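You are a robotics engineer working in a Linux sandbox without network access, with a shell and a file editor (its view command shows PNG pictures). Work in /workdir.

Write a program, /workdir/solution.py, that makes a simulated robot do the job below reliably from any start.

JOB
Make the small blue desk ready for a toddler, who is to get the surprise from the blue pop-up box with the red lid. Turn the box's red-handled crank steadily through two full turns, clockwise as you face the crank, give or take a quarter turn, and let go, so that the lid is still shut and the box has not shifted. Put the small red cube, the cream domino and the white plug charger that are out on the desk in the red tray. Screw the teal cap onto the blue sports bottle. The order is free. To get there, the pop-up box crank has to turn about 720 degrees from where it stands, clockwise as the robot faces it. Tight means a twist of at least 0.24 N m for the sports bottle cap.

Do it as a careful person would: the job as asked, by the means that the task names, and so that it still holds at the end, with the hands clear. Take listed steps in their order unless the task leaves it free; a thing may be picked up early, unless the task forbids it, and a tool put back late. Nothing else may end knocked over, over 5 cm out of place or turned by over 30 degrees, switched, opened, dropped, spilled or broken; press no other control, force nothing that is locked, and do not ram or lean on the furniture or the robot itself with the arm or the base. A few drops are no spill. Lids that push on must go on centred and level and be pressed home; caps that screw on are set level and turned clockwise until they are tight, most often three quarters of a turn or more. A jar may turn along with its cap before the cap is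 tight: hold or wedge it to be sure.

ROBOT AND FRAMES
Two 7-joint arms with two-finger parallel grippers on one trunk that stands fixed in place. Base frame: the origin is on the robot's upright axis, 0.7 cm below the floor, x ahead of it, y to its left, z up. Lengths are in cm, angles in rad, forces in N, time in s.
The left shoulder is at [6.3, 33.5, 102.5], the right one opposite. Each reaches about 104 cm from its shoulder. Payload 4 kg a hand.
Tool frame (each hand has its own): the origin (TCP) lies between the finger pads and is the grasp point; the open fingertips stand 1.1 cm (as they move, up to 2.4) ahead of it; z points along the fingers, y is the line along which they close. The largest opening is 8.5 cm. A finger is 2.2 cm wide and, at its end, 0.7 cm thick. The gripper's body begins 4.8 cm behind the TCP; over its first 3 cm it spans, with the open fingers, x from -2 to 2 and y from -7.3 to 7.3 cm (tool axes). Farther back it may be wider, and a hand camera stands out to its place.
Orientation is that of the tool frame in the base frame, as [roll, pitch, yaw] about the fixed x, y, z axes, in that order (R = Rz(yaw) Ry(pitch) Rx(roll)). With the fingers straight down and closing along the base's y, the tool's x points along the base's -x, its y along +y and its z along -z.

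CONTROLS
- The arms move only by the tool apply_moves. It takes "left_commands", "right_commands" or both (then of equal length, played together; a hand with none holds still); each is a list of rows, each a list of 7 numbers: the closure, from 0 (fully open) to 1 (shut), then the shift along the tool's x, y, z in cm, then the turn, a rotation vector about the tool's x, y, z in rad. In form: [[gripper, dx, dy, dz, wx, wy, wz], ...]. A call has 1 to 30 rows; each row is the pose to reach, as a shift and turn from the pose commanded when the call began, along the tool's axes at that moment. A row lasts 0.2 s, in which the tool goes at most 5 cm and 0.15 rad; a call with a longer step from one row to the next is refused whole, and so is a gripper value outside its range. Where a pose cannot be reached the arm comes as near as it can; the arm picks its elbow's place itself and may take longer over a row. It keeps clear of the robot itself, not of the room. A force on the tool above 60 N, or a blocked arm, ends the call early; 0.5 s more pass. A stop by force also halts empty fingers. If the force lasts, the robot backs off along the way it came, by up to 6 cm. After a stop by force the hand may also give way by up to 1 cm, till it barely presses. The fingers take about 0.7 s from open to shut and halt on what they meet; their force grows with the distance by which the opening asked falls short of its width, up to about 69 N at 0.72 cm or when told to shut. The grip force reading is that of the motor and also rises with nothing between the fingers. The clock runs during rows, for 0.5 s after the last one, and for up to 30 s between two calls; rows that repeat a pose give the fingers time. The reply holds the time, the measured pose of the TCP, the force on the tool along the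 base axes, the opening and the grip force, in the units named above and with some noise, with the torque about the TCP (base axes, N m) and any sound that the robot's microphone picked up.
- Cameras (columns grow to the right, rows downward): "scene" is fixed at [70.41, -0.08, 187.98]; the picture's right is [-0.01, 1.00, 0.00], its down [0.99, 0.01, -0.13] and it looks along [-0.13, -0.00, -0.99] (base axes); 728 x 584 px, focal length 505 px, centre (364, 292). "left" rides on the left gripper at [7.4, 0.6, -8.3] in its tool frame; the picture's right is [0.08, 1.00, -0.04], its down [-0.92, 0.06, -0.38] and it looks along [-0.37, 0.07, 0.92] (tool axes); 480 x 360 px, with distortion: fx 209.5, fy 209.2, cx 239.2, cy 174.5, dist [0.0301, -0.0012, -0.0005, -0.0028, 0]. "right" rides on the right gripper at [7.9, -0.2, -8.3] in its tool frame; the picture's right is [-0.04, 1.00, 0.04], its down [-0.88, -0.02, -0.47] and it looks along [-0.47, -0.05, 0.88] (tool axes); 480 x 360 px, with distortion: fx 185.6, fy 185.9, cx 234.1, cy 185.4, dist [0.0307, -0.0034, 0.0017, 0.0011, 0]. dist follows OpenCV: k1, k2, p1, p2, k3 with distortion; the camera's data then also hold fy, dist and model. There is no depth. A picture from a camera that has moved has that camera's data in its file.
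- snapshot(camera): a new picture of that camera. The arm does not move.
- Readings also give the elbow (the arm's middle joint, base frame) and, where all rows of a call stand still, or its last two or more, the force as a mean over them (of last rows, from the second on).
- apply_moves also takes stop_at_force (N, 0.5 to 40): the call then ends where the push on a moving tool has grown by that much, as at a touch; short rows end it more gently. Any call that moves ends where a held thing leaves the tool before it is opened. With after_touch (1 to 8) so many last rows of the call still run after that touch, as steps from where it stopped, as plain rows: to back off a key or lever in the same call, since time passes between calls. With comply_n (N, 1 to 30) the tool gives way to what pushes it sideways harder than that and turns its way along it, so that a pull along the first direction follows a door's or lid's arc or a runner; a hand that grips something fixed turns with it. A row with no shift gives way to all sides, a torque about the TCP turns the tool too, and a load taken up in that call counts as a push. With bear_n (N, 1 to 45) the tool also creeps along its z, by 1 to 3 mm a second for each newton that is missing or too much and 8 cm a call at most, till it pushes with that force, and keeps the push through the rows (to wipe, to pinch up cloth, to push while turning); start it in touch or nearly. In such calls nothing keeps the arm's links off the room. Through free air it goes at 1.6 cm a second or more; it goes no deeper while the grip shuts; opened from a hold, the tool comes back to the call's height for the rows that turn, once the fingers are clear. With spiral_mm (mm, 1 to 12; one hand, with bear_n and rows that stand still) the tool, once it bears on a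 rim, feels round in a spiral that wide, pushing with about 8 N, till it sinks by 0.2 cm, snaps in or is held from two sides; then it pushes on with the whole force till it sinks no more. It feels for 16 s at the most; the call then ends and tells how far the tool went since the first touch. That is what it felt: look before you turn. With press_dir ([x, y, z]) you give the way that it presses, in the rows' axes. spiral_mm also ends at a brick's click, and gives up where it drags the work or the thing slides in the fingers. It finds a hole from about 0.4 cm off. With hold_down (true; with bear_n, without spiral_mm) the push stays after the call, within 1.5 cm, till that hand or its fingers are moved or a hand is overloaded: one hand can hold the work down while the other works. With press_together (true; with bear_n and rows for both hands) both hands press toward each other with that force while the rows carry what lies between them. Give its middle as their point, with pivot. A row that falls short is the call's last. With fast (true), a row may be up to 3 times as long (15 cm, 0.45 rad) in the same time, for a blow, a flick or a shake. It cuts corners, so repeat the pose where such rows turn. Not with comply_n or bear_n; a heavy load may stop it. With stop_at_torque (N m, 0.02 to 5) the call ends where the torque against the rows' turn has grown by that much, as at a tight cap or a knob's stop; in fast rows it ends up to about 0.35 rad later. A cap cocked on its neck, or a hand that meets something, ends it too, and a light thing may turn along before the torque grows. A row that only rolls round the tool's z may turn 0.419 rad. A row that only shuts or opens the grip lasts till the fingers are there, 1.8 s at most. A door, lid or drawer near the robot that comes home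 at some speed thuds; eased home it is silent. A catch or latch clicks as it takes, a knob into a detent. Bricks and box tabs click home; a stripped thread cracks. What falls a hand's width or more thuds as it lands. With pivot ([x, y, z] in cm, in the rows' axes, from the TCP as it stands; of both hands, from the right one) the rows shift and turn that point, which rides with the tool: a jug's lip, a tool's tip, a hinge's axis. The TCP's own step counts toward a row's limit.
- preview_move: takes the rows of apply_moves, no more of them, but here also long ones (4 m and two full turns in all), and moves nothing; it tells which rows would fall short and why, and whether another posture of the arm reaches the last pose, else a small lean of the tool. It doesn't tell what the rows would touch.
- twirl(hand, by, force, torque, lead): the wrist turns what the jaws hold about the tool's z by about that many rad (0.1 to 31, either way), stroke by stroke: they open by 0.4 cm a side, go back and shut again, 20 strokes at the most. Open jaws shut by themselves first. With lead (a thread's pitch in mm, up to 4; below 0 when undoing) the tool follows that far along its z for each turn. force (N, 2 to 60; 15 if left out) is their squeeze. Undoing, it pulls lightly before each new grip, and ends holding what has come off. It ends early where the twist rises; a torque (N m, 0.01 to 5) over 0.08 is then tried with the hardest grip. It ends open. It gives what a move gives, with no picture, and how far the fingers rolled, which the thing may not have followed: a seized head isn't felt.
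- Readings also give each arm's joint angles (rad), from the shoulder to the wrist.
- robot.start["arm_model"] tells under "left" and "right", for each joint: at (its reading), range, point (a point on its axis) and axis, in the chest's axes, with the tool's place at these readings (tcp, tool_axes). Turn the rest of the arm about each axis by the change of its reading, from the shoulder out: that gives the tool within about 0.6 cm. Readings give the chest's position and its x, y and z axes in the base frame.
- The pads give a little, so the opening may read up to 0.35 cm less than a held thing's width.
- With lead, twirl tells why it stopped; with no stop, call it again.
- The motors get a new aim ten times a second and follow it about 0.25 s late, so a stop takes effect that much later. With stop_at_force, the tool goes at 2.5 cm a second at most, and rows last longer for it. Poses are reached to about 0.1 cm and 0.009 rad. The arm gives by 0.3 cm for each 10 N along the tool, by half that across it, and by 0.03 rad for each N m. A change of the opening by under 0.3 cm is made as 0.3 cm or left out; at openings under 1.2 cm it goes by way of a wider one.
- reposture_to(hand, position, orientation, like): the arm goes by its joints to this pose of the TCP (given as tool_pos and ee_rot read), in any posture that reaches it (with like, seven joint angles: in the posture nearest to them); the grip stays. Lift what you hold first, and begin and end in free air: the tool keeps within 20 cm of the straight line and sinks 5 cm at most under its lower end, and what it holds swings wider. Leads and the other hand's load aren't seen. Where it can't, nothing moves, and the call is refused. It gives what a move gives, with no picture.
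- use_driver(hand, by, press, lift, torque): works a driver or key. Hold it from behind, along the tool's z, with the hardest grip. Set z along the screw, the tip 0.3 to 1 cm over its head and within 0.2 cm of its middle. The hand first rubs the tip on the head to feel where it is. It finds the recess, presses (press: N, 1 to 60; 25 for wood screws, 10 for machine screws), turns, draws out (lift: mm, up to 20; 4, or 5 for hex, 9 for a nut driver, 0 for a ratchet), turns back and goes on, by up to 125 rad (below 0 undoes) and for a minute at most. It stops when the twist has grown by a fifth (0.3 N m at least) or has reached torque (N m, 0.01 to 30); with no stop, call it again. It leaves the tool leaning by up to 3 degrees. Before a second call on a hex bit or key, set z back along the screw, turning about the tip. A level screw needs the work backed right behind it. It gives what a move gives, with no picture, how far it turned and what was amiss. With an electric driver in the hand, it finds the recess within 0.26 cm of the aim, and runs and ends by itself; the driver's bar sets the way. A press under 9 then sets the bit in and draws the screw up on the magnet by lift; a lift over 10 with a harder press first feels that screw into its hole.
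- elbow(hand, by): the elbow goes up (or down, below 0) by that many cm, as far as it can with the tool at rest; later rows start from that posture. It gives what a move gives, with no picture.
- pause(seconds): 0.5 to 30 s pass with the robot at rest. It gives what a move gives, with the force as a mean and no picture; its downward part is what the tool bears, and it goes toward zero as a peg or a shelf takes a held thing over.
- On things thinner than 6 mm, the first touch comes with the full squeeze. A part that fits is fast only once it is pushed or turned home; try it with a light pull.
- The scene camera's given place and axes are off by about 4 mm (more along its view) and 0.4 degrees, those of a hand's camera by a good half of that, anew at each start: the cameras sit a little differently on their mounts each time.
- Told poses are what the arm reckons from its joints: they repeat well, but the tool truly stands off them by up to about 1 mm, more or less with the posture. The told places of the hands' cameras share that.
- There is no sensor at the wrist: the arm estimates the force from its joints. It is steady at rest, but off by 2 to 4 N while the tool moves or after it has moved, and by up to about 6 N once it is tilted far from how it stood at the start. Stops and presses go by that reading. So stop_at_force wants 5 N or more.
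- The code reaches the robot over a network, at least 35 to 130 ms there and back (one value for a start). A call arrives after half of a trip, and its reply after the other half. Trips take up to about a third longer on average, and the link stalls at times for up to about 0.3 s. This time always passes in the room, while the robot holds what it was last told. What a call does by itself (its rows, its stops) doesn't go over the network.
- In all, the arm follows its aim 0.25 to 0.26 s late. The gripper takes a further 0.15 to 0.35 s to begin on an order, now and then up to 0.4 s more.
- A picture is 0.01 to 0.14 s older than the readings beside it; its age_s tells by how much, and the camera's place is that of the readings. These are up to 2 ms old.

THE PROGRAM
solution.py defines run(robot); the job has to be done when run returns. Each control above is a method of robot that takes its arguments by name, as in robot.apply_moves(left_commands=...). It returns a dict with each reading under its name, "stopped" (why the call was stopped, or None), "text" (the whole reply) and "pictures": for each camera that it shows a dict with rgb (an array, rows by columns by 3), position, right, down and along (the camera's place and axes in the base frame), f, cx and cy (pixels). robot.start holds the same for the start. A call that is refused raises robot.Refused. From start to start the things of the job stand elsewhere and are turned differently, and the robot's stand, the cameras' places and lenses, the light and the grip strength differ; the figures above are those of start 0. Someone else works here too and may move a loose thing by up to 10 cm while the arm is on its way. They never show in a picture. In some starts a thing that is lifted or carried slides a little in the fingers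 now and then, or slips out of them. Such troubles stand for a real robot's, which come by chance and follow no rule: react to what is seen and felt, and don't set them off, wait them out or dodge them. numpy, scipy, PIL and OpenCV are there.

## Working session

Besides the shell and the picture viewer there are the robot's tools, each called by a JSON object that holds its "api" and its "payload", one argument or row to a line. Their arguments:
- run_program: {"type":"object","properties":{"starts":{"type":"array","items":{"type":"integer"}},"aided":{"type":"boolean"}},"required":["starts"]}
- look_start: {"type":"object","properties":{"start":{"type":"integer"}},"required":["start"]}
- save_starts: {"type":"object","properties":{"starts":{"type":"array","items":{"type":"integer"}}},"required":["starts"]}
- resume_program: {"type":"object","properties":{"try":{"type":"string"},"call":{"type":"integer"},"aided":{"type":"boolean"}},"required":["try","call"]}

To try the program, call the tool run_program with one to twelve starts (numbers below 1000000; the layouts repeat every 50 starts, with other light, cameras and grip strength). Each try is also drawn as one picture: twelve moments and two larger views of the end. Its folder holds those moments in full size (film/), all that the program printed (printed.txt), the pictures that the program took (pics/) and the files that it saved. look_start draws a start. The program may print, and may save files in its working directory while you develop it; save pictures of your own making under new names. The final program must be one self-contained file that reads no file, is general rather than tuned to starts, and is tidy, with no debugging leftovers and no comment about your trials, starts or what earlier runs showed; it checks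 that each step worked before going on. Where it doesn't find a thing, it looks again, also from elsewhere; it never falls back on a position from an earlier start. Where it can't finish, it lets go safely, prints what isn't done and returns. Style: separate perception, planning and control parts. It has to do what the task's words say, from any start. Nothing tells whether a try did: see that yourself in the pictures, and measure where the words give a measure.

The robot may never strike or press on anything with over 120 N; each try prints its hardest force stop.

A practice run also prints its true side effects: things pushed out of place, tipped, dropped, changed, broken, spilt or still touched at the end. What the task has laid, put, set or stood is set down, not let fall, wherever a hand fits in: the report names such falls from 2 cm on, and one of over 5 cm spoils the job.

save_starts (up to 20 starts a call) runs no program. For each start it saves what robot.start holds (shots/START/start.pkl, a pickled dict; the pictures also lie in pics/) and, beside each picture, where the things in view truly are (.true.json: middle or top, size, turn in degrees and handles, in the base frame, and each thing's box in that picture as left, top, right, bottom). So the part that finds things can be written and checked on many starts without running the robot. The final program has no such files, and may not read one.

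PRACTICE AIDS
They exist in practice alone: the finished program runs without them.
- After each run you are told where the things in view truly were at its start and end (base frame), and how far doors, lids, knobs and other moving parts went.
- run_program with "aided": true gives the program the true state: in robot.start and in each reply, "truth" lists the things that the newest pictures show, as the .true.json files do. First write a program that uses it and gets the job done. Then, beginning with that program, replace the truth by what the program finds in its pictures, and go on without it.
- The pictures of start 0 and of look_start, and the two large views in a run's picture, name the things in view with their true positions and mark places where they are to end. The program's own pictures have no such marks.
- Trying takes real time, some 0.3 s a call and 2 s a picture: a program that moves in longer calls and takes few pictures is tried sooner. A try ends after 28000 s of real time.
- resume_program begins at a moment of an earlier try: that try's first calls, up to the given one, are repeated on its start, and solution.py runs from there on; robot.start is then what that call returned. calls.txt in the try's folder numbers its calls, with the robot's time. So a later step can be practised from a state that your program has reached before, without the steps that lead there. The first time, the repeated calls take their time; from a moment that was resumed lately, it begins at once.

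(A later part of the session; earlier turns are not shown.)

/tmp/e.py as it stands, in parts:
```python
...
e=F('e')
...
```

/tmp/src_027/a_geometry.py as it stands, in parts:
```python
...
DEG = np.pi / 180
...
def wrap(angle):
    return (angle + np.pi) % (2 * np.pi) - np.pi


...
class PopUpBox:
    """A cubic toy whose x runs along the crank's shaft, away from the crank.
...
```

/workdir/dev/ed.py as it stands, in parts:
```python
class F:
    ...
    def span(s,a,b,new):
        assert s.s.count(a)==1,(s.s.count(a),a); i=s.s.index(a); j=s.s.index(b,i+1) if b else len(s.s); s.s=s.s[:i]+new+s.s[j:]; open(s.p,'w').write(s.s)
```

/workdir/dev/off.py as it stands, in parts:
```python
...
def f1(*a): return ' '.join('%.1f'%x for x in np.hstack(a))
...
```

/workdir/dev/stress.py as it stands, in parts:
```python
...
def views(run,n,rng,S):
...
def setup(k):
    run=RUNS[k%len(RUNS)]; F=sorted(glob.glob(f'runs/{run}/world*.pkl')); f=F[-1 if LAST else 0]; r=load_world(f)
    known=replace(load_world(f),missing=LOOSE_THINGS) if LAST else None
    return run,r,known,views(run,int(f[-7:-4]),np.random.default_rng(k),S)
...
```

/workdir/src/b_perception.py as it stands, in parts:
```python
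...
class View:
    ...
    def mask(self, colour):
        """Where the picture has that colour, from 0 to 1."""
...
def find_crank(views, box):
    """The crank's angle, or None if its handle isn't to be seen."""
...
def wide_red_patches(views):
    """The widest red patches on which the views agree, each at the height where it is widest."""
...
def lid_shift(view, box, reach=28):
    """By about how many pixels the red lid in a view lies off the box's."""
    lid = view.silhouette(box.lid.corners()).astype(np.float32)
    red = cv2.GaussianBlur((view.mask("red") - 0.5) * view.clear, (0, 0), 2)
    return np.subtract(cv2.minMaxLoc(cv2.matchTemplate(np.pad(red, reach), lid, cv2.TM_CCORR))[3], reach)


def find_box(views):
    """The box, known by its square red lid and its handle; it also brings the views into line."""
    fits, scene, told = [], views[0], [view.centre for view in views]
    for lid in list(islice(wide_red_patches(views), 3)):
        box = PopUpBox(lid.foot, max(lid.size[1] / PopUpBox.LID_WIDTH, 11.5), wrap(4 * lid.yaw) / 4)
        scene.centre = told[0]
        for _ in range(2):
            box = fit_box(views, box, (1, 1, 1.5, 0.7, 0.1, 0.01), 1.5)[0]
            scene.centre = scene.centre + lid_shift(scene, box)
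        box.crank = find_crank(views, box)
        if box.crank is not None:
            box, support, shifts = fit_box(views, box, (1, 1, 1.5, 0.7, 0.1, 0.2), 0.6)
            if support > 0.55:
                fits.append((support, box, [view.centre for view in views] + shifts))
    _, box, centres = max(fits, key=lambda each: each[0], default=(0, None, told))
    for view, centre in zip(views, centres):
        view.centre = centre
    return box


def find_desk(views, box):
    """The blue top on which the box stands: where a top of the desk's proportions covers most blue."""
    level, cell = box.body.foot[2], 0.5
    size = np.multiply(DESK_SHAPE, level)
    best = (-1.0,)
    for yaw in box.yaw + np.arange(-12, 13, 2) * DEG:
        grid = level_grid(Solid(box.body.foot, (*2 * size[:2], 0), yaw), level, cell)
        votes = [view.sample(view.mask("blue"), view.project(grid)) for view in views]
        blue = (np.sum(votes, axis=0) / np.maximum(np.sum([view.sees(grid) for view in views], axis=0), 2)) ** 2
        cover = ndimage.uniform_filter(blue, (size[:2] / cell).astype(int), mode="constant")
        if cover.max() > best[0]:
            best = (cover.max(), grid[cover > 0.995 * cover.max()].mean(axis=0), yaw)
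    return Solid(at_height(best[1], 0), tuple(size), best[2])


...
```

```bash
cd /workdir && cat dev/reg.py | head -30; cat dev/off.py; cat > /tmp/a7.py <<'E'
import sys; cases=[(int(a.split(':')[0]),float(a.split(':')[1])) for a in sys.argv[1:]]; sys.argv=['',0,0,'2']
exec(open('/workdir/dev/stress.py').read().split("if __name__")[0])
_fb=fit_box
def fit_box(V,b,s,r):
    o=_fb(V,b,s,r); print('     fit',f1(b.lid_top,b.edge,b.yaw/DEG),'->',f1(o[0].lid_top,o[0].edge,o[0].yaw/DEG),'sup %.2f'%o[1],f1(o[2].ravel()),'centre',f1(V[0].centre-(363.5,291.5))); return o
for k,S in cases:
    run,r,known,V=setup(k); print(k,run,f1(r.box.lid_top,r.box.edge,r.box.yaw/DEG),'shifts',[lid_shift(v,r.box,60) for v in V])
    ims=[]
    for v in V:
        im=v.rgb.copy(); m=np.zeros_like(im); m[...,0]=v.mask('red')*255; m[...,1]=v.mask('reddish')*255; m[...,2]=(1-v.clear)*255
        ims.append(cv2.resize(np.vstack([im,m]),(480,720)))
    cv2.imwrite(f'v/st{k}.png',np.hstack(ims)[...,::-1])
    find_box(V)
E
python3 /tmp/a7.py 300:1.5 369:1.5 149:2 177:2
```

```text
# survey regression over the look_rounds of aided runs: python3 dev/reg.py glob [threshold]
exec(open('/workdir/dev/off.py').read()); sys.path.append('/workdir/dev'); from pc import pics
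from multiprocessing import Pool
def views_at(run,n):
    D='/workdir/runs/'+run; P=pics(run); off=pickle.load(open(D+'/offsets.pkl','rb'))
    s0=sorted(glob.glob(D+'/pics/000*scene.png'))[0]
    mid=rough_desk_middle(View(pic(s0))); R={s:rest_pose(s,mid) for s in SIDES}
    B=arm_balls('left',[R['left']],hand_balls(8.5)).joined(arm_balls('right',[R['right']],hand_balls(8.5)))
    V=[View(pic(P[n-2+i]),B) for i in range(3)]
    for v,s in zip(V[1:],SIDES): v.eye=v.eye+R[s].axes@off[s]
    return V
def one(f):
    run=f.split('/')[-2]; n=int(f[-7:-4]); first=sorted(glob.glob(os.path.dirname(f)+'/world*.pkl'))[0]
    T=json.load(open(f.replace('world','truth')[:-3]+'json'))
    if not T: return None
    w=survey(views_at(run,n),None if f==first else load_world(first))
    return f'{run} {n} {"C" if w.is_capped else "-"} '+errors(w,T)
if __name__=='__main__':
    fs=sorted(glob.glob('/workdir/runs/'+sys.argv[1]+'/world*.pkl'))
    for r in Pool(2).imap(one,fs):
        if r: print(r,flush=True)
import sys,json,glob,time,os
exec('\n'.join(open('/workdir/src/'+f).read() for f in sorted(os.listdir('/workdir/src')) if f.endswith('.py')))
np.set_printoptions(precision=2,suppress=True,linewidth=200)
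def pic(f):
    c=json.load(open(f[:-3]+'json')); c['rgb']=cv2.imread(f)[...,::-1]; return c
def tcap(t):
    y=t['yaw']*DEG
    return Cap(at_height(np.array(t['centre'])-heading(y)*(t['size'][0]-t['size'][1])/2,t['foot_top_z'][0]),t['size'][1],y)
NAMES={'cube':'cube block','domino':'domino','charger':'plug charger'}
def f1(*a): return ' '.join('%.1f'%x for x in np.hstack(a))
def errors(w,T):
    o=[]
    L=T.get('pop-up box lid'); C=T.get('pop-up box crank')
    o.append('lev '+f1(w.level-T['domino tray']['foot_top_z'][0]))
    if L: o.append('lid '+f1(w.box.lid_top-L['centre']))
    if C: o.append('hdl '+f1(w.box.handle-C['handles'][0],(w.box.yaw-bearing(C['axis']))/DEG))
    t=T.get('sports bottle')
    if t: o.append('bot '+(f1(w.bottle.mouth-at_height(t['centre'],t['foot_top_z'][1])) if w.bottle else 'NONE'))
    t=T.get('sports bottle cap')
    if t: o.append('cap '+(f1((w.cap.foot-tcap(t).foot)[:2])+' %d'%(wrap(w.cap.yaw-tcap(t).yaw)/DEG) if w.cap else 'NONE'))
    t=T['domino tray']
    o.append('tray '+(f1((w.tray.outer.foot-t['centre'])[:2],w.tray.outer.size[0]-t['size'][0],wrap(2*(w.tray.outer.yaw-t['yaw']*DEG))/2/DEG) if w.tray else 'NONE'))
    for n,k in (('cube',4),('domino',2),('charger',1)):
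        t=T.get(NAMES[n]); i=w.items.get(n)
        if t: o.append(n[:3]+' '+(f1((i.whole.foot-t['centre'])[:2],i.whole.size[2]-t['size'][2])+' %d'%(wrap(k*(i.body.yaw-t['yaw']*DEG))/k/DEG) if i else 'NONE'))
    return '|'.join(o)
def draw(v,parts,sc=1,col=(0,255,255),im=None):
    if im is None: im=cv2.resize(v.rgb[...,::-1].astype(np.uint8),None,fx=sc,fy=sc,interpolation=cv2.INTER_CUBIC)
    for P in parts:
        h=cv2.convexHull((((v.project(P)+.5)*sc-.5)*8).astype(np.int32)); cv2.polylines(im,[h],True,col,1,cv2.LINE_AA,3)
    return im
import pickle
def unplain(x):
    if isinstance(x,tuple) and len(x)==3 and isinstance(x[0],str) and x[0]=='@': return globals()[x[1]](**{k:unplain(v) for k,v in x[2].items()})
    if isinstance(x,dict): return {k:unplain(v) for k,v in x.items()}
    if isinstance(x,list): return [unplain(v) for v in x]
    return x
def load_world(f): return unplain(pickle.load(open(f,'rb')))
def crop(v,parts,c,sc,half=150,mask=None):
    im=None if mask is None else cv2.resize(np.dstack([np.clip(v.shade(mask)*200,0,255)]*2+[v.mask(mask)*255]).astype(np.uint8),None,fx=sc,fy=sc)
    im=draw(v,parts,sc,im=im); p=(v.project(c)*sc).astype(int); im=cv2.copyMakeBorder(im,900,900,900,900,0); p=np.clip(p,-600,np.array(im.shape[1::-1])-1200)+900
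    return im[p[1]-half:p[1]+half,p[0]-half:p[0]+half]
def grid_of(ims,n):
    ims=ims+[ims[0]*0]*(-len(ims)%n); return np.vstack([np.hstack(ims[i:i+n]) for i in range(0,len(ims),n)])
300 023_start101 60.5 18.3 80.0 12.1 4.7 shifts [array([-4,  0]), array([0, 0]), array([-6, -3])]
     fit 60.6 20.0 79.2 12.0 3.8 -> 60.1 21.3 80.5 12.0 3.8 sup 0.40 -0.2 -0.5 0.0 0.2 -0.0 -0.2 centre 0.0 0.0
     fit 60.1 21.3 80.5 12.0 3.8 -> 60.1 21.3 80.4 12.1 4.3 sup 0.64 -0.2 -0.3 0.1 0.1 0.0 -0.1 centre -18.0 6.0
     fit 60.1 21.3 80.4 12.1 4.3 -> 60.1 21.2 80.6 12.0 4.3 sup 0.67 0.5 0.1 0.2 0.1 0.0 -0.1 centre -18.0 6.0
     fit 64.7 33.9 68.0 11.5 28.3 -> 63.1 33.3 68.2 10.2 28.3 sup 0.46 2.7 4.2 0.6 0.2 -0.2 -0.1 centre 0.0 0.0
     fit 63.1 33.3 68.2 10.2 28.3 -> 62.1 32.8 68.0 10.3 28.6 sup 0.52 10.7 10.0 1.0 0.2 -0.5 0.2 centre 8.0 10.0
     fit 62.1 32.8 68.0 10.3 28.6 -> 61.6 32.5 68.2 10.2 28.4 sup 0.47 1.1 1.6 0.1 -0.1 -0.2 0.2 centre 13.0 14.0
369 023_start101 60.5 18.3 80.0 12.1 4.7 shifts [array([ 5, -7]), array([ 1, -1]), array([-8, -3])]
     fit 59.4 19.4 82.2 11.5 3.9 -> 59.3 19.5 82.5 11.7 4.2 sup 0.79 -0.1 1.6 0.2 -0.4 -0.7 0.4 centre 0.0 0.0
     fit 59.3 19.5 82.5 11.7 4.2 -> 59.2 19.5 82.6 11.7 4.3 sup 0.79 -0.3 0.0 0.1 -0.4 -0.7 0.5 centre 0.0 2.0
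     fit 59.2 19.5 82.6 11.7 4.3 -> 59.2 19.5 82.6 11.7 4.2 sup 0.78 -0.3 -0.9 0.1 -0.5 -0.6 0.5 centre 0.0 3.0
     fit 64.3 34.3 69.5 11.5 30.1 -> 63.9 34.2 67.7 12.1 28.2 sup 0.37 5.5 -2.3 0.2 0.3 0.4 -0.0 centre 0.0 0.0
     fit 63.9 34.2 67.7 12.1 28.2 -> 62.6 33.4 67.2 12.2 27.8 sup 0.39 1.0 0.2 0.2 0.1 -0.0 0.1 centre 1.0 -7.0
149 027_start106 63.9 12.8 79.6 11.9 5.0 shifts [array([17, 20]), array([-2, -1]), array([-3, -1])]
     fit 63.6 17.1 79.2 11.5 5.2 -> 63.2 16.9 80.8 11.6 4.4 sup 0.65 1.0 2.5 -0.3 -0.8 -0.2 0.5 centre 0.0 0.0
     fit 63.2 16.9 80.8 11.6 4.4 -> 62.9 17.0 81.2 11.5 4.5 sup 0.63 -0.6 0.4 -0.6 -0.8 -0.2 0.6 centre 0.0 3.0
     fit 63.2 40.3 68.0 11.5 -45.0 -> 63.2 40.2 66.7 12.0 -44.7 sup 0.41 -1.9 -3.3 -0.3 0.2 0.1 0.1 centre 0.0 0.0
     fit 63.2 40.2 66.7 12.0 -44.7 -> 62.2 40.5 66.5 10.6 -43.9 sup 0.44 6.7 6.8 0.8 0.1 -0.1 -0.2 centre 11.0 2.0
     fit 62.2 40.5 66.5 10.6 -43.9 -> 62.1 40.3 66.5 10.3 -44.4 sup 0.36 -1.1 -0.5 0.1 0.2 0.0 -0.2 centre 7.0 9.0
177 028_start112 58.4 4.7 79.4 11.9 -0.4 shifts [array([ -9, -30]), array([1, 1]), array([-26,  -9])]
     fit 56.5 8.2 85.2 11.5 0.0 -> 55.9 8.1 85.0 10.9 -0.0 sup 0.76 13.6 -6.2 0.6 0.5 -0.8 0.1 centre 0.0 0.0
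     fit 55.9 8.1 85.0 10.9 -0.0 -> 55.7 8.2 85.2 10.9 -0.0 sup 0.76 2.2 0.2 0.2 0.3 -0.6 -0.1 centre 13.0 -6.0
     fit 55.7 8.2 85.2 10.9 -0.0 -> 55.8 8.1 85.0 10.9 0.0 sup 0.75 -0.2 -0.5 0.1 0.2 -0.4 -0.1 centre 15.0 -6.0
     fit 61.6 29.2 68.0 11.5 -11.8 -> 61.4 28.6 66.7 12.6 -12.4 sup 0.30 8.5 -12.5 0.4 -0.1 -0.1 0.8 centre 0.0 0.0
     fit 61.4 28.6 66.7 12.6 -12.4 -> 62.0 30.0 66.9 16.0 -11.8 sup 0.36 0.5 -4.5 -0.2 0.3 0.3 0.0 centre -6.0 -25.0[ WARN:0@0.421] global loadsave.cpp:1063 imwrite_ Unsupported depth image for selected encoder is fallbacked to CV_8U.
```

View /workdir/v/st300.png

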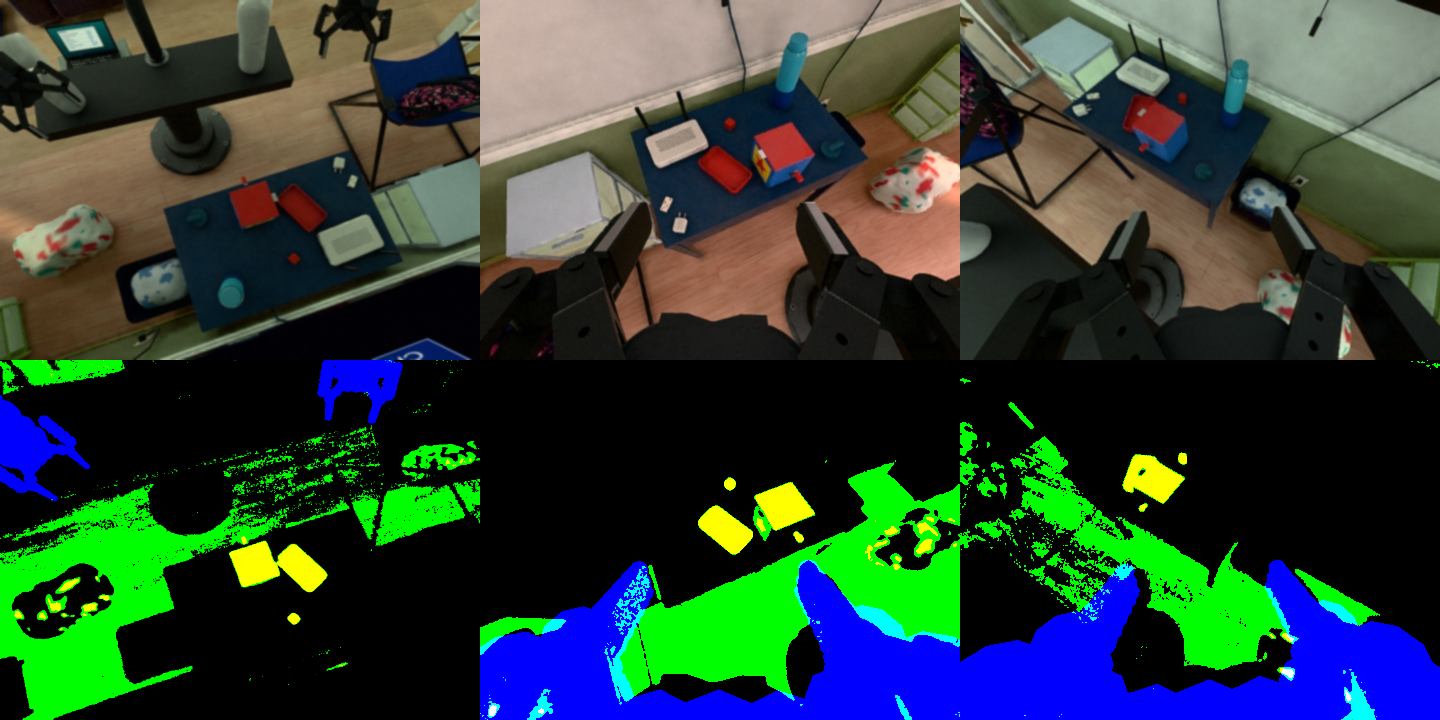

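View /workdir/v/st149.png

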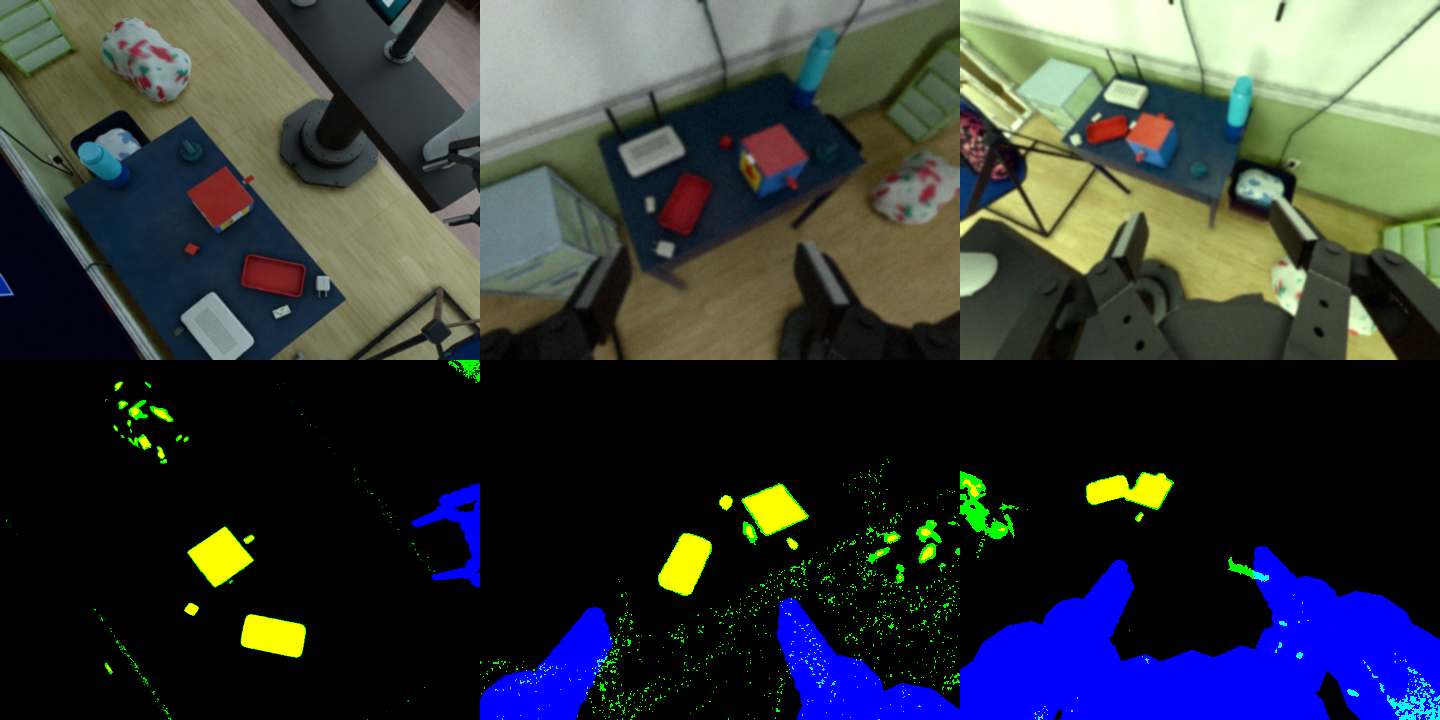

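```bash
cd /workdir && cat dev/ed.py && grep -n "^def \|^class " src/a_geometry.py && sed -n 1,60p src/a_geometry.py
```

```text
class F:
    def __init__(s,k):
        import glob; s.p=glob.glob('/workdir/src/'+k+'_*.py')[0] if len(k)==1 else k; s.s=open(s.p).read()
    def r(s,a,b):
        assert s.s.count(a)==1,(s.s.count(a),a); s.s=s.s.replace(a,b); open(s.p,'w').write(s.s)
    def span(s,a,b,new):
        assert s.s.count(a)==1,(s.s.count(a),a); i=s.s.index(a); j=s.s.index(b,i+1) if b else len(s.s); s.s=s.s[:i]+new+s.s[j:]; open(s.p,'w').write(s.s)
32:def heading(angle):
36:def bearing(vector):
40:def wrap(angle):
44:def turn_about(axis, angle):
48:def yaw_matrix(angle):
53:def apart(a, b):
58:def at_height(point, z):
62:def circle(centre, radius, first=(1, 0, 0), second=(0, 1, 0), count=40):
67:class Pose(NamedTuple):
101:def hand_axes(azimuth, tilt, lean=0.0):
107:def interpolate(poses, step, turn):
119:class Balls(NamedTuple):
135:class Solid:
203:class Item:
232:class Tray:
257:class PopUpBox:
310:class Bottle:
342:class Cap:
383:class World:
"""Make the small blue desk ready for a toddler.

The cube, the domino and the charger go into the tray, the cap is screwed onto
the bottle, and the crank of the pop-up box is turned twice.

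The file has five parts: geometry, perception, planning, control and the job.
Lengths are in cm and angles in rad, in the robot's base frame.
"""
from contextlib import ExitStack, contextmanager, suppress
from dataclasses import dataclass, field, replace
from functools import cached_property, lru_cache
from itertools import islice, product
from typing import NamedTuple, Optional

import cv2
import numpy as np
from scipy import ndimage
from scipy.sparse.csgraph import dijkstra
from scipy.spatial.distance import cdist
from scipy.spatial.transform import Rotation

# =============================================================================
# Geometry: poses, solids and the things on the desk
# =============================================================================

DEG = np.pi / 180
UP = np.array([0.0, 0.0, 1.0])
ITEM_NAMES = ("domino", "charger", "cube")
LOOSE_THINGS = frozenset({"tray", "bottle", "cap", *ITEM_NAMES})


def heading(angle):
    return np.array([np.cos(angle), np.sin(angle), 0.0])


def bearing(vector):
    return float(np.arctan2(vector[1], vector[0]))


def wrap(angle):
    return (angle + np.pi) % (2 * np.pi) - np.pi


def turn_about(axis, angle):
    return Rotation.from_rotvec(np.asarray(axis, float) * angle).as_matrix()


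def yaw_matrix(angle):
    c, s = np.cos(angle), np.sin(angle)
    return np.array([[c, -s, 0.0], [s, c, 0.0], [0.0, 0.0, 1.0]])


def apart(a, b):
    """Distance between two points as seen from above."""
    return float(np.hypot(a[0] - b[0], a[1] - b[1]))


def at_height(point, z):
    return np.array([point[0], point[1], z], float)
```

```bash
cd /workdir && python3 - <<'E'
exec(open('/workdir/dev/ed.py').read()); e=F('b')
e.span("def find_box(views):","def find_desk(",'''def box_guesses(views):
    """Boxes under the wide red patches, also nearer to each hand and farther: other red may run into the lid's."""
    lids = list(islice(wide_red_patches(views), 3))
    places = [(lid, lid.foot) for lid in lids]
    places += [(lid, lid.foot + share * (view.eye - lid.foot))
               for lid, share, view in product(lids, (-0.05, 0.05, -0.1, 0.1), views[1:])]
    return [PopUpBox(place, max(lid.size[1] / PopUpBox.LID_WIDTH, 11.5), wrap(4 * lid.yaw) / 4)
            for lid, place in places]


def find_box(views):
    """The box, known by its square red lid and its handle; it also brings the views into line."""
    scene, told = views[0], [view.centre for view in views]
    best, found, centres = 0.55, None, told
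    for box in box_guesses(views):
        scene.centre = told[0]
        for _ in range(2):
            box = fit_box(views, box, (1, 1, 1.5, 0.7, 0.1, 0.01), 1.5)[0]
            scene.centre = scene.centre + lid_shift(scene, box)
        box.crank = find_crank(views, box)
        if box.crank is not None:
            box, support, shifts = fit_box(views, box, (1, 1, 1.5, 0.7, 0.1, 0.2), 0.6)
            if support > best:
                best, found, centres = support, box, [view.centre for view in views] + shifts
        if best > 0.85:
            break
    for view, centre in zip(views, centres):
        view.centre = centre
    return found


''')
E
sed -i 's/^    find_box(V)/    t=time.time(); b=find_box(V); print("RESULT",b and f1(b.lid_top-r.box.lid_top),time.time()-t)/' /tmp/a7.py
sed -i "s/    o=_fb(V,b,s,r); print(/    o=_fb(V,b,s,r); r<1 and print(/" /tmp/a7.py
python3 /tmp/a7.py 300:1.5 369:1.5 149:2 177:2 2>/dev/null | cut -c1-110
```

```text
300 023_start101 60.5 18.3 80.0 12.1 4.7 shifts [array([-4,  0]), array([0, 0]), array([-6, -3])]
     fit 60.1 21.3 80.4 12.1 4.3 -> 60.1 21.2 80.6 12.0 4.3 sup 0.67 0.5 0.1 0.2 0.1 0.0 -0.1 centre -18.0 6.0
     fit 62.1 32.8 68.0 10.3 28.6 -> 61.6 32.5 68.2 10.2 28.4 sup 0.47 1.1 1.6 0.1 -0.1 -0.2 0.2 centre 13.0 1
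     fit 60.6 18.1 79.9 12.1 4.2 -> 60.5 18.2 79.9 12.1 4.2 sup 0.88 -0.7 -0.6 -0.1 0.1 0.2 -0.1 centre -3.0 0
RESULT 0.0 -0.1 -0.1 2.09588885307312
369 023_start101 60.5 18.3 80.0 12.1 4.7 shifts [array([ 5, -7]), array([ 1, -1]), array([-8, -3])]
     fit 59.2 19.5 82.6 11.7 4.3 -> 59.2 19.5 82.6 11.7 4.2 sup 0.78 -0.3 -0.9 0.1 -0.5 -0.6 0.5 centre 0.0 3.
     fit 60.4 18.2 80.3 12.1 4.3 -> 60.4 18.2 80.3 12.1 4.1 sup 0.87 0.1 -0.9 -0.2 -0.5 -0.1 0.4 centre 5.0 -6
RESULT -0.2 -0.1 0.3 2.119457721710205
149 027_start106 63.9 12.8 79.6 11.9 5.0 shifts [array([17, 20]), array([-2, -1]), array([-3, -1])]
     fit 62.2 40.5 66.5 10.6 -43.9 -> 62.1 40.3 66.5 10.3 -44.4 sup 0.36 -1.1 -0.5 0.1 0.2 0.0 -0.2 centre 7.0
     fit 62.8 14.3 81.8 11.6 4.7 -> 62.8 14.3 81.8 11.6 4.8 sup 0.81 0.4 -0.5 -0.6 -1.0 -0.2 0.7 centre 7.0 19
     fit 62.2 14.8 82.7 11.4 4.6 -> 62.4 14.7 82.5 11.5 4.8 sup 0.81 1.1 -1.2 -0.6 -1.1 -0.3 0.8 centre 3.0 20
     fit 61.9 40.4 66.0 9.6 -44.3 -> 61.5 40.3 66.5 9.6 -44.3 sup 0.45 -4.3 0.7 0.0 0.1 -0.2 0.0 centre 9.0 12
     fit 62.9 38.4 67.7 10.1 -44.5 -> 62.8 38.7 67.1 9.6 -44.2 sup 0.39 1.3 -0.5 -0.5 -0.4 0.1 0.4 centre 18.0
     fit 64.6 40.5 57.8 10.3 -44.2 -> 64.6 40.5 57.4 10.3 -44.2 sup 0.42 1.4 0.0 -0.1 0.0 0.2 -0.0 centre 24.0
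     fit 64.7 45.6 61.8 12.7 -43.8 -> 63.7 46.2 62.1 12.7 -44.1 sup 0.28 0.2 -0.9 -0.1 -0.0 -0.2 0.1 centre 4.
RESULT -1.1 1.5 2.2 5.942292928695679
177 028_start112 58.4 4.7 79.4 11.9 -0.4 shifts [array([ -9, -30]), array([1, 1]), array([-26,  -9])]
     fit 55.7 8.2 85.2 10.9 -0.0 -> 55.8 8.1 85.0 10.9 0.0 sup 0.75 -0.2 -0.5 0.1 0.2 -0.4 -0.1 centre 15.0 -6
     fit 56.4 7.2 83.7 11.1 -0.1 -> 56.4 7.2 83.7 11.1 0.0 sup 0.75 -0.2 0.2 0.1 0.3 0.1 -0.1 centre 9.0 -13.0
     fit 54.5 10.3 88.1 10.6 0.2 -> 54.5 10.3 88.1 10.6 0.2 sup 0.64 0.7 0.8 -0.1 -0.5 -0.9 0.6 centre 28.0 10
     fit 55.6 8.2 85.3 10.9 0.0 -> 55.7 8.1 85.1 10.9 0.1 sup 0.75 -0.7 -1.1 0.1 0.2 -0.4 -0.1 centre 16.0 -5.
     fit 56.8 6.6 82.7 11.2 -0.1 -> 56.6 7.0 83.3 11.1 -0.0 sup 0.75 2.8 2.2 0.1 0.3 0.1 -0.1 centre 4.0 -17.0
     fit 54.5 10.3 88.2 10.6 0.2 -> 54.5 10.3 88.2 10.6 0.2 sup 0.63 -0.2 0.8 -0.2 -0.5 -0.8 0.6 centre 29.0 1
     fit 62.2 27.0 67.2 9.8 -11.9 -> 62.0 26.9 67.4 9.8 -11.9 sup 0.43 2.3 -0.2 0.1 -0.1 -0.1 0.2 centre -21.0
     fit 63.6 32.1 61.9 10.4 -12.0 -> 64.1 32.3 61.6 10.5 -11.7 sup 0.33 -0.6 1.0 -0.2 0.0 0.2 -0.1 centre -20
     fit 63.2 26.7 63.9 10.1 -12.0 -> 63.3 26.6 63.6 10.1 -11.8 sup 0.38 2.4 -1.0 0.1 -0.1 0.2 0.3 centre -22.
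RESULT -1.8 2.2 3.9 6.092943429946899
```

```bash
cd /workdir && python3 - <<'E'
exec(open('/workdir/dev/ed.py').read()); e=F('b')
e.r('''        for _ in range(2):
            box = fit_box(views, box, (1, 1, 1.5, 0.7, 0.1, 0.01), 1.5)[0]
''','''        for asked in (views[1:], views):
            box = fit_box(asked, box, (1, 1, 1.5, 0.7, 0.1, 0.01), 1.5)[0]
''')
E
python3 /tmp/a7.py 300:1.5 369:1.5 149:2 177:2 2>/dev/null | cut -c1-110
cat > /tmp/a8.py <<'E'
import sys; a=sys.argv[1:]; sys.argv=['',0,0,a[2]]
exec(open('/workdir/dev/stress.py').read().split("if __name__")[0])
_fb=fit_box; sup=[]
def fit_box(V,b,s,r):
    o=_fb(V,b,s,r); r<1 and sup.append(o[1]); return o
def one(k):
    run,r,known,V=setup(k); sup.clear(); t=time.time(); b=find_box(V)
    return k,run,None if b is None else b.lid_top-r.box.lid_top,max(sup,default=0),time.time()-t
R=Pool(2).map(one,range(int(a[0]),int(a[0])+int(a[1])))
for k,run,d,s,t in R:
    if d is None or np.abs(d).max()>.8: print(k,run,d,round(s,2))
print('sup',np.percentile([r[3] for r in R],[0,5,25,50,75]),'time',np.percentile([r[4] for r in R],[50,75,95,100]))
E
python3 /tmp/a8.py 100 120 2; python3 /tmp/a8.py 0 23 0
```

```text
300 023_start101 60.5 18.3 80.0 12.1 4.7 shifts [array([-4,  0]), array([0, 0]), array([-6, -3])]
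     fit 61.6 19.9 77.5 12.4 4.1 -> 61.6 19.8 77.5 12.4 4.0 sup 0.74 -0.2 -0.8 -0.2 0.2 0.6 -0.3 centre -12.0 
     fit 62.0 32.7 68.0 10.3 28.6 -> 61.6 32.5 68.2 10.2 28.4 sup 0.47 1.1 1.7 0.1 -0.2 -0.2 0.2 centre 13.0 1
     fit 61.6 19.9 77.5 12.4 4.1 -> 61.6 19.9 77.5 12.4 4.1 sup 0.74 -0.3 -0.8 -0.3 0.2 0.6 -0.3 centre -12.0 
     fit 61.8 20.0 77.2 12.5 4.1 -> 61.6 19.9 77.4 12.4 4.1 sup 0.74 0.5 -0.1 -0.2 0.2 0.6 -0.3 centre -13.0 -
     fit 60.1 21.3 80.5 12.1 4.2 -> 60.0 21.2 80.7 12.0 4.3 sup 0.68 0.4 -0.8 0.1 0.1 0.0 -0.1 centre -18.0 7.
     fit 60.5 18.1 79.9 12.1 4.2 -> 60.5 18.2 79.9 12.1 4.2 sup 0.87 -0.7 -0.6 -0.1 0.1 0.2 -0.1 centre -3.0 0
RESULT 0.0 -0.1 -0.1 2.6493210792541504
369 023_start101 60.5 18.3 80.0 12.1 4.7 shifts [array([ 5, -7]), array([ 1, -1]), array([-8, -3])]
     fit 59.2 19.5 82.7 11.7 4.3 -> 59.2 19.5 82.6 11.7 4.2 sup 0.77 -0.3 -0.8 0.1 -0.5 -0.6 0.4 centre 0.0 3.
     fit 66.1 35.0 69.4 10.0 28.4 -> 66.1 35.0 69.4 10.0 27.3 sup 0.46 0.7 0.1 0.0 0.1 0.1 -0.0 centre 6.0 -7.
     fit 60.4 18.2 80.3 12.1 4.3 -> 60.4 18.2 80.3 12.1 4.1 sup 0.88 0.1 -0.9 -0.2 -0.5 -0.1 0.5 centre 5.0 -6
RESULT -0.2 -0.1 0.3 2.009758234024048
149 027_start106 63.9 12.8 79.6 11.9 5.0 shifts [array([17, 20]), array([-2, -1]), array([-3, -1])]
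     fit 61.5 40.4 66.5 9.6 -44.2 -> 61.4 40.3 66.7 9.6 -44.3 sup 0.45 -2.3 0.3 -0.1 -0.1 -0.1 0.1 centre 6.0 
     fit 62.8 14.3 81.7 11.6 4.7 -> 62.8 14.4 81.9 11.6 4.8 sup 0.80 0.2 -0.5 -0.6 -1.0 -0.2 0.7 centre 7.0 19
     fit 62.3 14.8 82.6 11.4 4.6 -> 62.4 14.7 82.5 11.5 4.8 sup 0.80 1.1 -1.2 -0.6 -1.1 -0.3 0.8 centre 3.0 20
     fit 61.7 40.4 66.2 9.6 -44.2 -> 61.4 40.4 66.6 9.6 -44.3 sup 0.44 -2.1 0.9 -0.0 -0.1 -0.1 0.1 centre 6.0 
     fit 61.2 40.3 68.5 10.1 -44.3 -> 60.6 40.4 69.2 9.4 -44.2 sup 0.51 0.0 3.2 0.2 -0.1 -0.2 0.1 centre 1.0 1
     fit 62.5 37.4 69.2 11.3 -44.6 -> 62.5 37.5 69.1 11.4 -44.5 sup 0.31 2.0 -2.3 -0.3 -0.2 0.1 0.1 centre 15.
     fit 64.6 40.4 58.0 10.2 -44.2 -> 64.6 40.4 57.6 10.3 -44.2 sup 0.41 2.0 0.2 -0.1 0.0 0.2 -0.1 centre 23.0
     fit 65.0 47.4 61.8 9.7 -43.8 -> 65.0 47.2 62.0 9.6 -44.1 sup 0.32 1.6 0.9 0.1 -0.1 0.0 -0.0 centre 1.0 -3
RESULT -1.5 1.9 2.9 5.305175542831421
177 028_start112 58.4 4.7 79.4 11.9 -0.4 shifts [array([ -9, -30]), array([1, 1]), array([-26,  -9])]
     fit 55.6 8.3 85.4 10.9 0.0 -> 55.7 8.1 85.1 10.9 0.1 sup 0.75 -0.7 -1.1 0.1 0.2 -0.4 -0.1 centre 16.0 -5.
     fit 56.6 6.9 83.2 11.1 -0.1 -> 56.5 7.1 83.5 11.1 -0.0 sup 0.74 0.9 1.3 0.1 0.3 0.2 -0.1 centre 7.0 -15.0
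     fit 54.5 10.3 88.2 10.6 0.2 -> 54.5 10.3 88.2 10.6 0.2 sup 0.64 -0.2 0.8 -0.2 -0.5 -0.8 0.6 centre 29.0 1
     fit 55.6 8.1 85.3 10.9 -0.0 -> 55.8 8.1 85.1 10.9 0.0 sup 0.74 -1.0 -0.4 0.1 0.2 -0.4 -0.1 centre 16.0 -6
     fit 57.2 6.0 81.9 11.3 -0.1 -> 56.8 6.7 82.9 11.2 -0.0 sup 0.74 4.1 4.2 0.1 0.4 0.1 -0.2 centre 1.0 -21.0
     fit 54.5 10.3 88.2 10.6 0.2 -> 54.5 10.3 88.2 10.6 0.2 sup 0.63 -0.2 0.8 -0.1 -0.5 -0.8 0.6 centre 29.0 1
     fit 62.5 26.9 67.2 9.8 -11.9 -> 62.1 26.9 67.4 9.8 -11.9 sup 0.43 2.3 -0.2 0.1 -0.1 -0.2 0.2 centre -21.0
     fit 65.3 26.2 63.9 10.1 -11.9 -> 65.1 26.1 64.0 10.1 -12.0 sup 0.46 -5.6 0.0 -0.0 -0.3 0.4 0.2 centre -41
RESULT -2.7 3.4 5.8 5.437993764877319
149 027_start106 [-1.49  1.89  2.89] 0.8
177 028_start112 [-2.67  3.4   5.76] 0.75
sup [0.72 0.8  0.85 0.88 0.91] time [1.57 5.16 8.05 8.56]
sup [0.84 0.85 0.89 0.91 0.92] time [1.58 1.67 5.77 7.81]
```

View /workdir/v/st177.png

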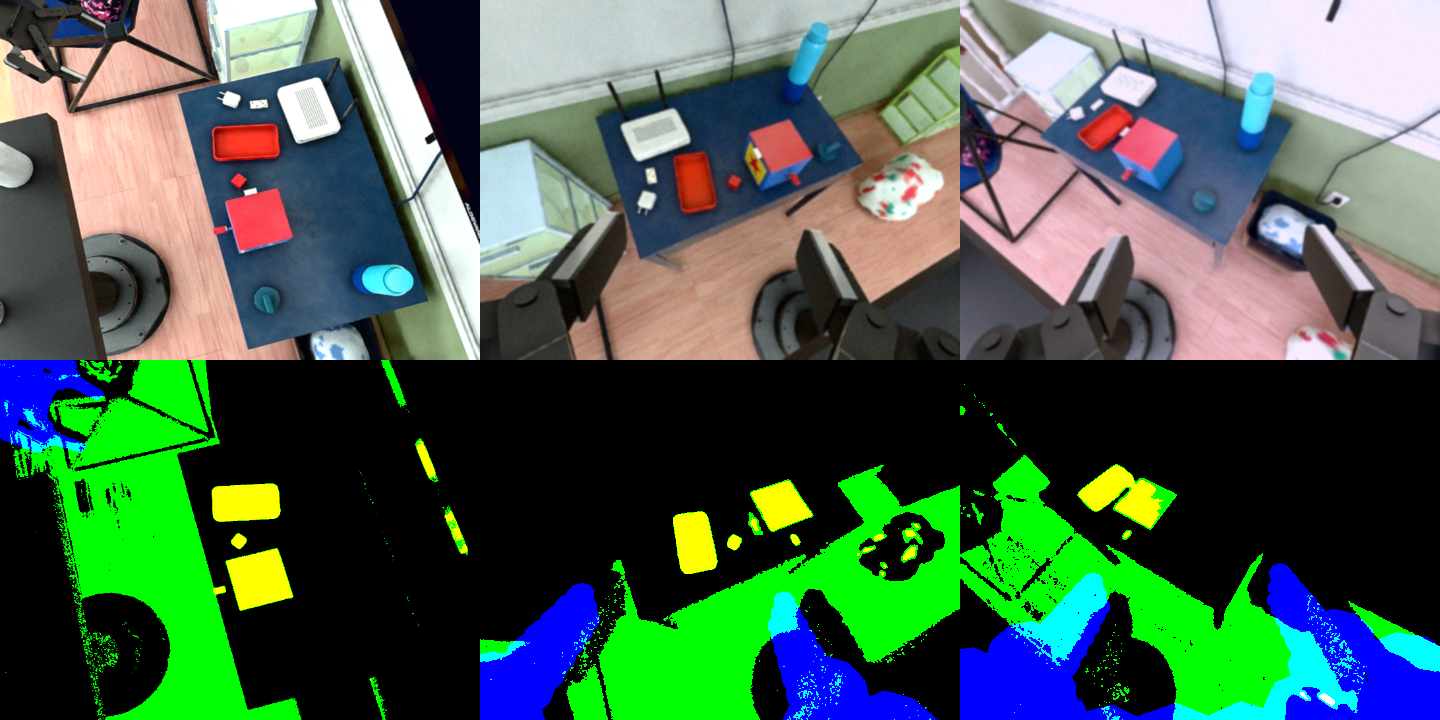

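```bash
cd /workdir && python3 - <<'E'
exec(open('/workdir/dev/ed.py').read()); e=F('b')
e.r("(-0.05, 0.05, -0.1, 0.1)","(-0.07, 0.07, -0.15, 0.15)")
E
python3 /tmp/a8.py 100 100 2; python3 /tmp/a8.py 300 92 1.5
```

```text
149 027_start106 [-1.24  1.68  2.49] 0.81
177 028_start112 [-1.64  1.96  3.52] 0.76
sup [0.74 0.81 0.85 0.88 0.91] time [1.45 3.18 7.65 8.25]
sup [0.8  0.83 0.87 0.89 0.91] time [1.43 1.56 7.06 8.03]
```

```bash
cd /workdir && python3 dev/stress.py 0 23 0; timeout 500 python3 dev/stress.py 300 92 1.5
```

```text
1 023_start101 cubeyaw 14.2
15 028_start111 cubeyaw -19.2
20 028_start118 charger -1.2 -1.4 0.0
bad 3 runs 23
316 028_start114 cubeyaw -12.3
319 028_start118 charger -1.2 -1.7 0.0
322 023_start100 chargeryaw 92.0
324 023_start104 crank -10.5
328 025_start109 cubeyaw 23.2
330 025_start119 cubeyaw -15.0
340 028_start115 edge 0.5
342 028_start118 charger -1.3 -1.3 0.1
348 023_start105 MISSING bottle
353 025_start119 cubeyaw -15.3
360 028_start111 cubeyaw -17.9
362 028_start114 cubeyaw 12.3
363 028_start115 chargeryaw 179.9
365 028_start118 charger -1.3 -1.3 0.0
369 023_start101 cubeyaw 17.9
374 025_start109 tray 1.2 -0.0 -0.7 0.2 -0.1
388 028_start118 charger -1.3 -1.4 0.0
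bad 17 runs 23
```

```bash
cd /workdir && cat > /tmp/a9.py <<'E'
import sys; sys.argv=['',0,0,'2']
exec(open('/workdir/dev/stress.py').read().split("if __name__")[0])
run,r,known,V=setup(149)
told=V[0].centre
for box in [r.box]+box_guesses(V)[:10]:
    V[0].centre=told; o=[f1(box.lid_top-r.box.lid_top)]
    for asked in (V[1:],V):
        box,s,_=fit_box(asked, box, (1, 1, 1.5, 0.7, 0.1, 0.01), 1.5); V[0].centre=V[0].centre+lid_shift(V[0],box); o.append(f1(box.lid_top-r.box.lid_top)+' s%.2f'%s+' '+f1(V[0].centre-told))
    c=find_crank(V,box)
    if c is not None:
        box.crank=c; box,s,_=fit_box(V, box, (1, 1, 1.5, 0.7, 0.1, 0.2), 0.6); o.append(f1(box.lid_top-r.box.lid_top)+' s%.2f'%s)
    print(' | '.join(o))
E
python3 /tmp/a9.py
```

```text
0.0 0.0 0.0 | 0.1 0.5 0.2 s0.86 16.0 18.0 | 0.0 0.4 0.3 s0.88 16.0 19.0 | 0.0 0.4 0.3 s0.89
-0.2 4.3 -0.4 | -0.0 3.5 0.2 s0.40 5.0 3.0 | -0.4 3.7 0.7 s0.63 3.0 3.0
-0.6 27.5 -11.6 | -1.7 27.5 -12.9 s0.51 6.0 10.0 | -2.3 27.5 -13.1 s0.44 6.0 13.0 | -2.5 27.5 -12.9 s0.45
1.7 2.7 -3.8 | 1.5 2.3 -2.4 s0.60 16.0 1.0 | 1.3 2.3 -2.9 s0.67 15.0 1.0
1.7 7.0 -3.8 | 1.4 6.4 -2.9 s0.30 3.0 -20.0 | 1.3 5.4 -1.9 s0.55 6.0 -13.0
-2.1 5.8 3.1 | -2.0 5.0 3.4 s0.38 -9.0 6.0 | -2.0 5.0 3.4 s0.65 -9.0 6.0
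-2.1 1.6 3.1 | -1.2 1.6 2.3 s0.66 6.0 19.0 | -1.2 1.6 2.4 s0.80 6.0 19.0 | -1.2 1.7 2.5 s0.81
3.8 0.9 -7.8 | 3.3 0.9 -8.0 s0.25 27.0 -3.0 | 3.4 0.8 -7.0 s0.59 28.0 -2.0
3.9 10.1 -7.8 | 3.5 10.4 -10.1 s0.18 6.0 -28.0 | 3.1 9.9 -10.4 s0.29 -1.0 -47.0 | 3.1 9.8 -10.5 s0.12
-4.3 7.6 7.1 | -3.5 7.7 6.5 s0.27 -27.0 1.0 | -3.3 7.5 6.4 s0.57 -25.0 1.0
-4.3 -1.5 7.1 | -3.3 -2.1 6.4 s0.25 5.0 28.0 | -2.4 -2.8 5.0 s0.37 15.0 50.0 | -2.3 -2.7 4.8 s0.70
```

```bash
cd /workdir && python3 - <<'E'
exec(open('/workdir/dev/ed.py').read()); e=F('b')
e.span("def box_guesses(views):","def find_desk(",'''class BoxFit(NamedTuple):
    """A fitted box, and the centres that bring the views into line with it."""
    support: float
    has_handle: bool
    box: PopUpBox
    centres: np.ndarray


def line_up(views, box):
    """Fit a guess of the box; the scene view, whose mounting is most in doubt, is shifted onto it."""
    scene, told = views[0], views[0].centre
    for asked in (views[1:], views):
        box = fit_box(asked, box, (1, 1, 1.5, 0.7, 0.1, 0.01), 1.5)[0]
        scene.centre = scene.centre + lid_shift(scene, box)
    crank = find_crank(views, box)
    box, support, shifts = fit_box(views, replace(box, crank=crank or 0.0), (1, 1, 1.5, 0.7, 0.1, 0.2), 0.6)
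    centres, scene.centre = [view.centre for view in views] + shifts, told
    return BoxFit(support, crank is not None, box, centres)


def find_box(views):
    """The box, known by its square red lid and its handle, or None; it also brings the views into line.

    Other red things may run into the lid in a view, so a poor fit is tried again nearer to each hand and farther.
    """
    guesses = [PopUpBox(lid.foot, max(lid.size[1] / PopUpBox.LID_WIDTH, 11.5), wrap(4 * lid.yaw) / 4)
               for lid in islice(wide_red_patches(views), 3)]
    best = None
    while guesses and (best is None or best.support < 0.85):
        fit = max((line_up(views, box) for box in guesses), key=lambda each: each.support)
        if best is not None and fit.support < best.support + 0.02:
            break
        best, top = fit, fit.box.lid_top
        guesses = [replace(fit.box, lid_top=top + share * (view.eye - top))
                   for share, view in product((-0.05, 0.05), views[1:])]
    if best is None or best.support < 0.55 or not best.has_handle:
        return None
    for view, centre in zip(views, best.centres):
        view.centre = centre
    return best.box


''')
E
python3 /tmp/a8.py 100 160 2; python3 /tmp/a8.py 300 92 1.5
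```

```text
177 028_start112 [-2.67  3.4   5.76] 0.75
sup [0.71 0.82 0.85 0.88 0.91] time [1.86 2.29 3.02 3.91]
sup [0.8  0.83 0.87 0.89 0.91] time [1.76 1.88 2.8  3.12]
```

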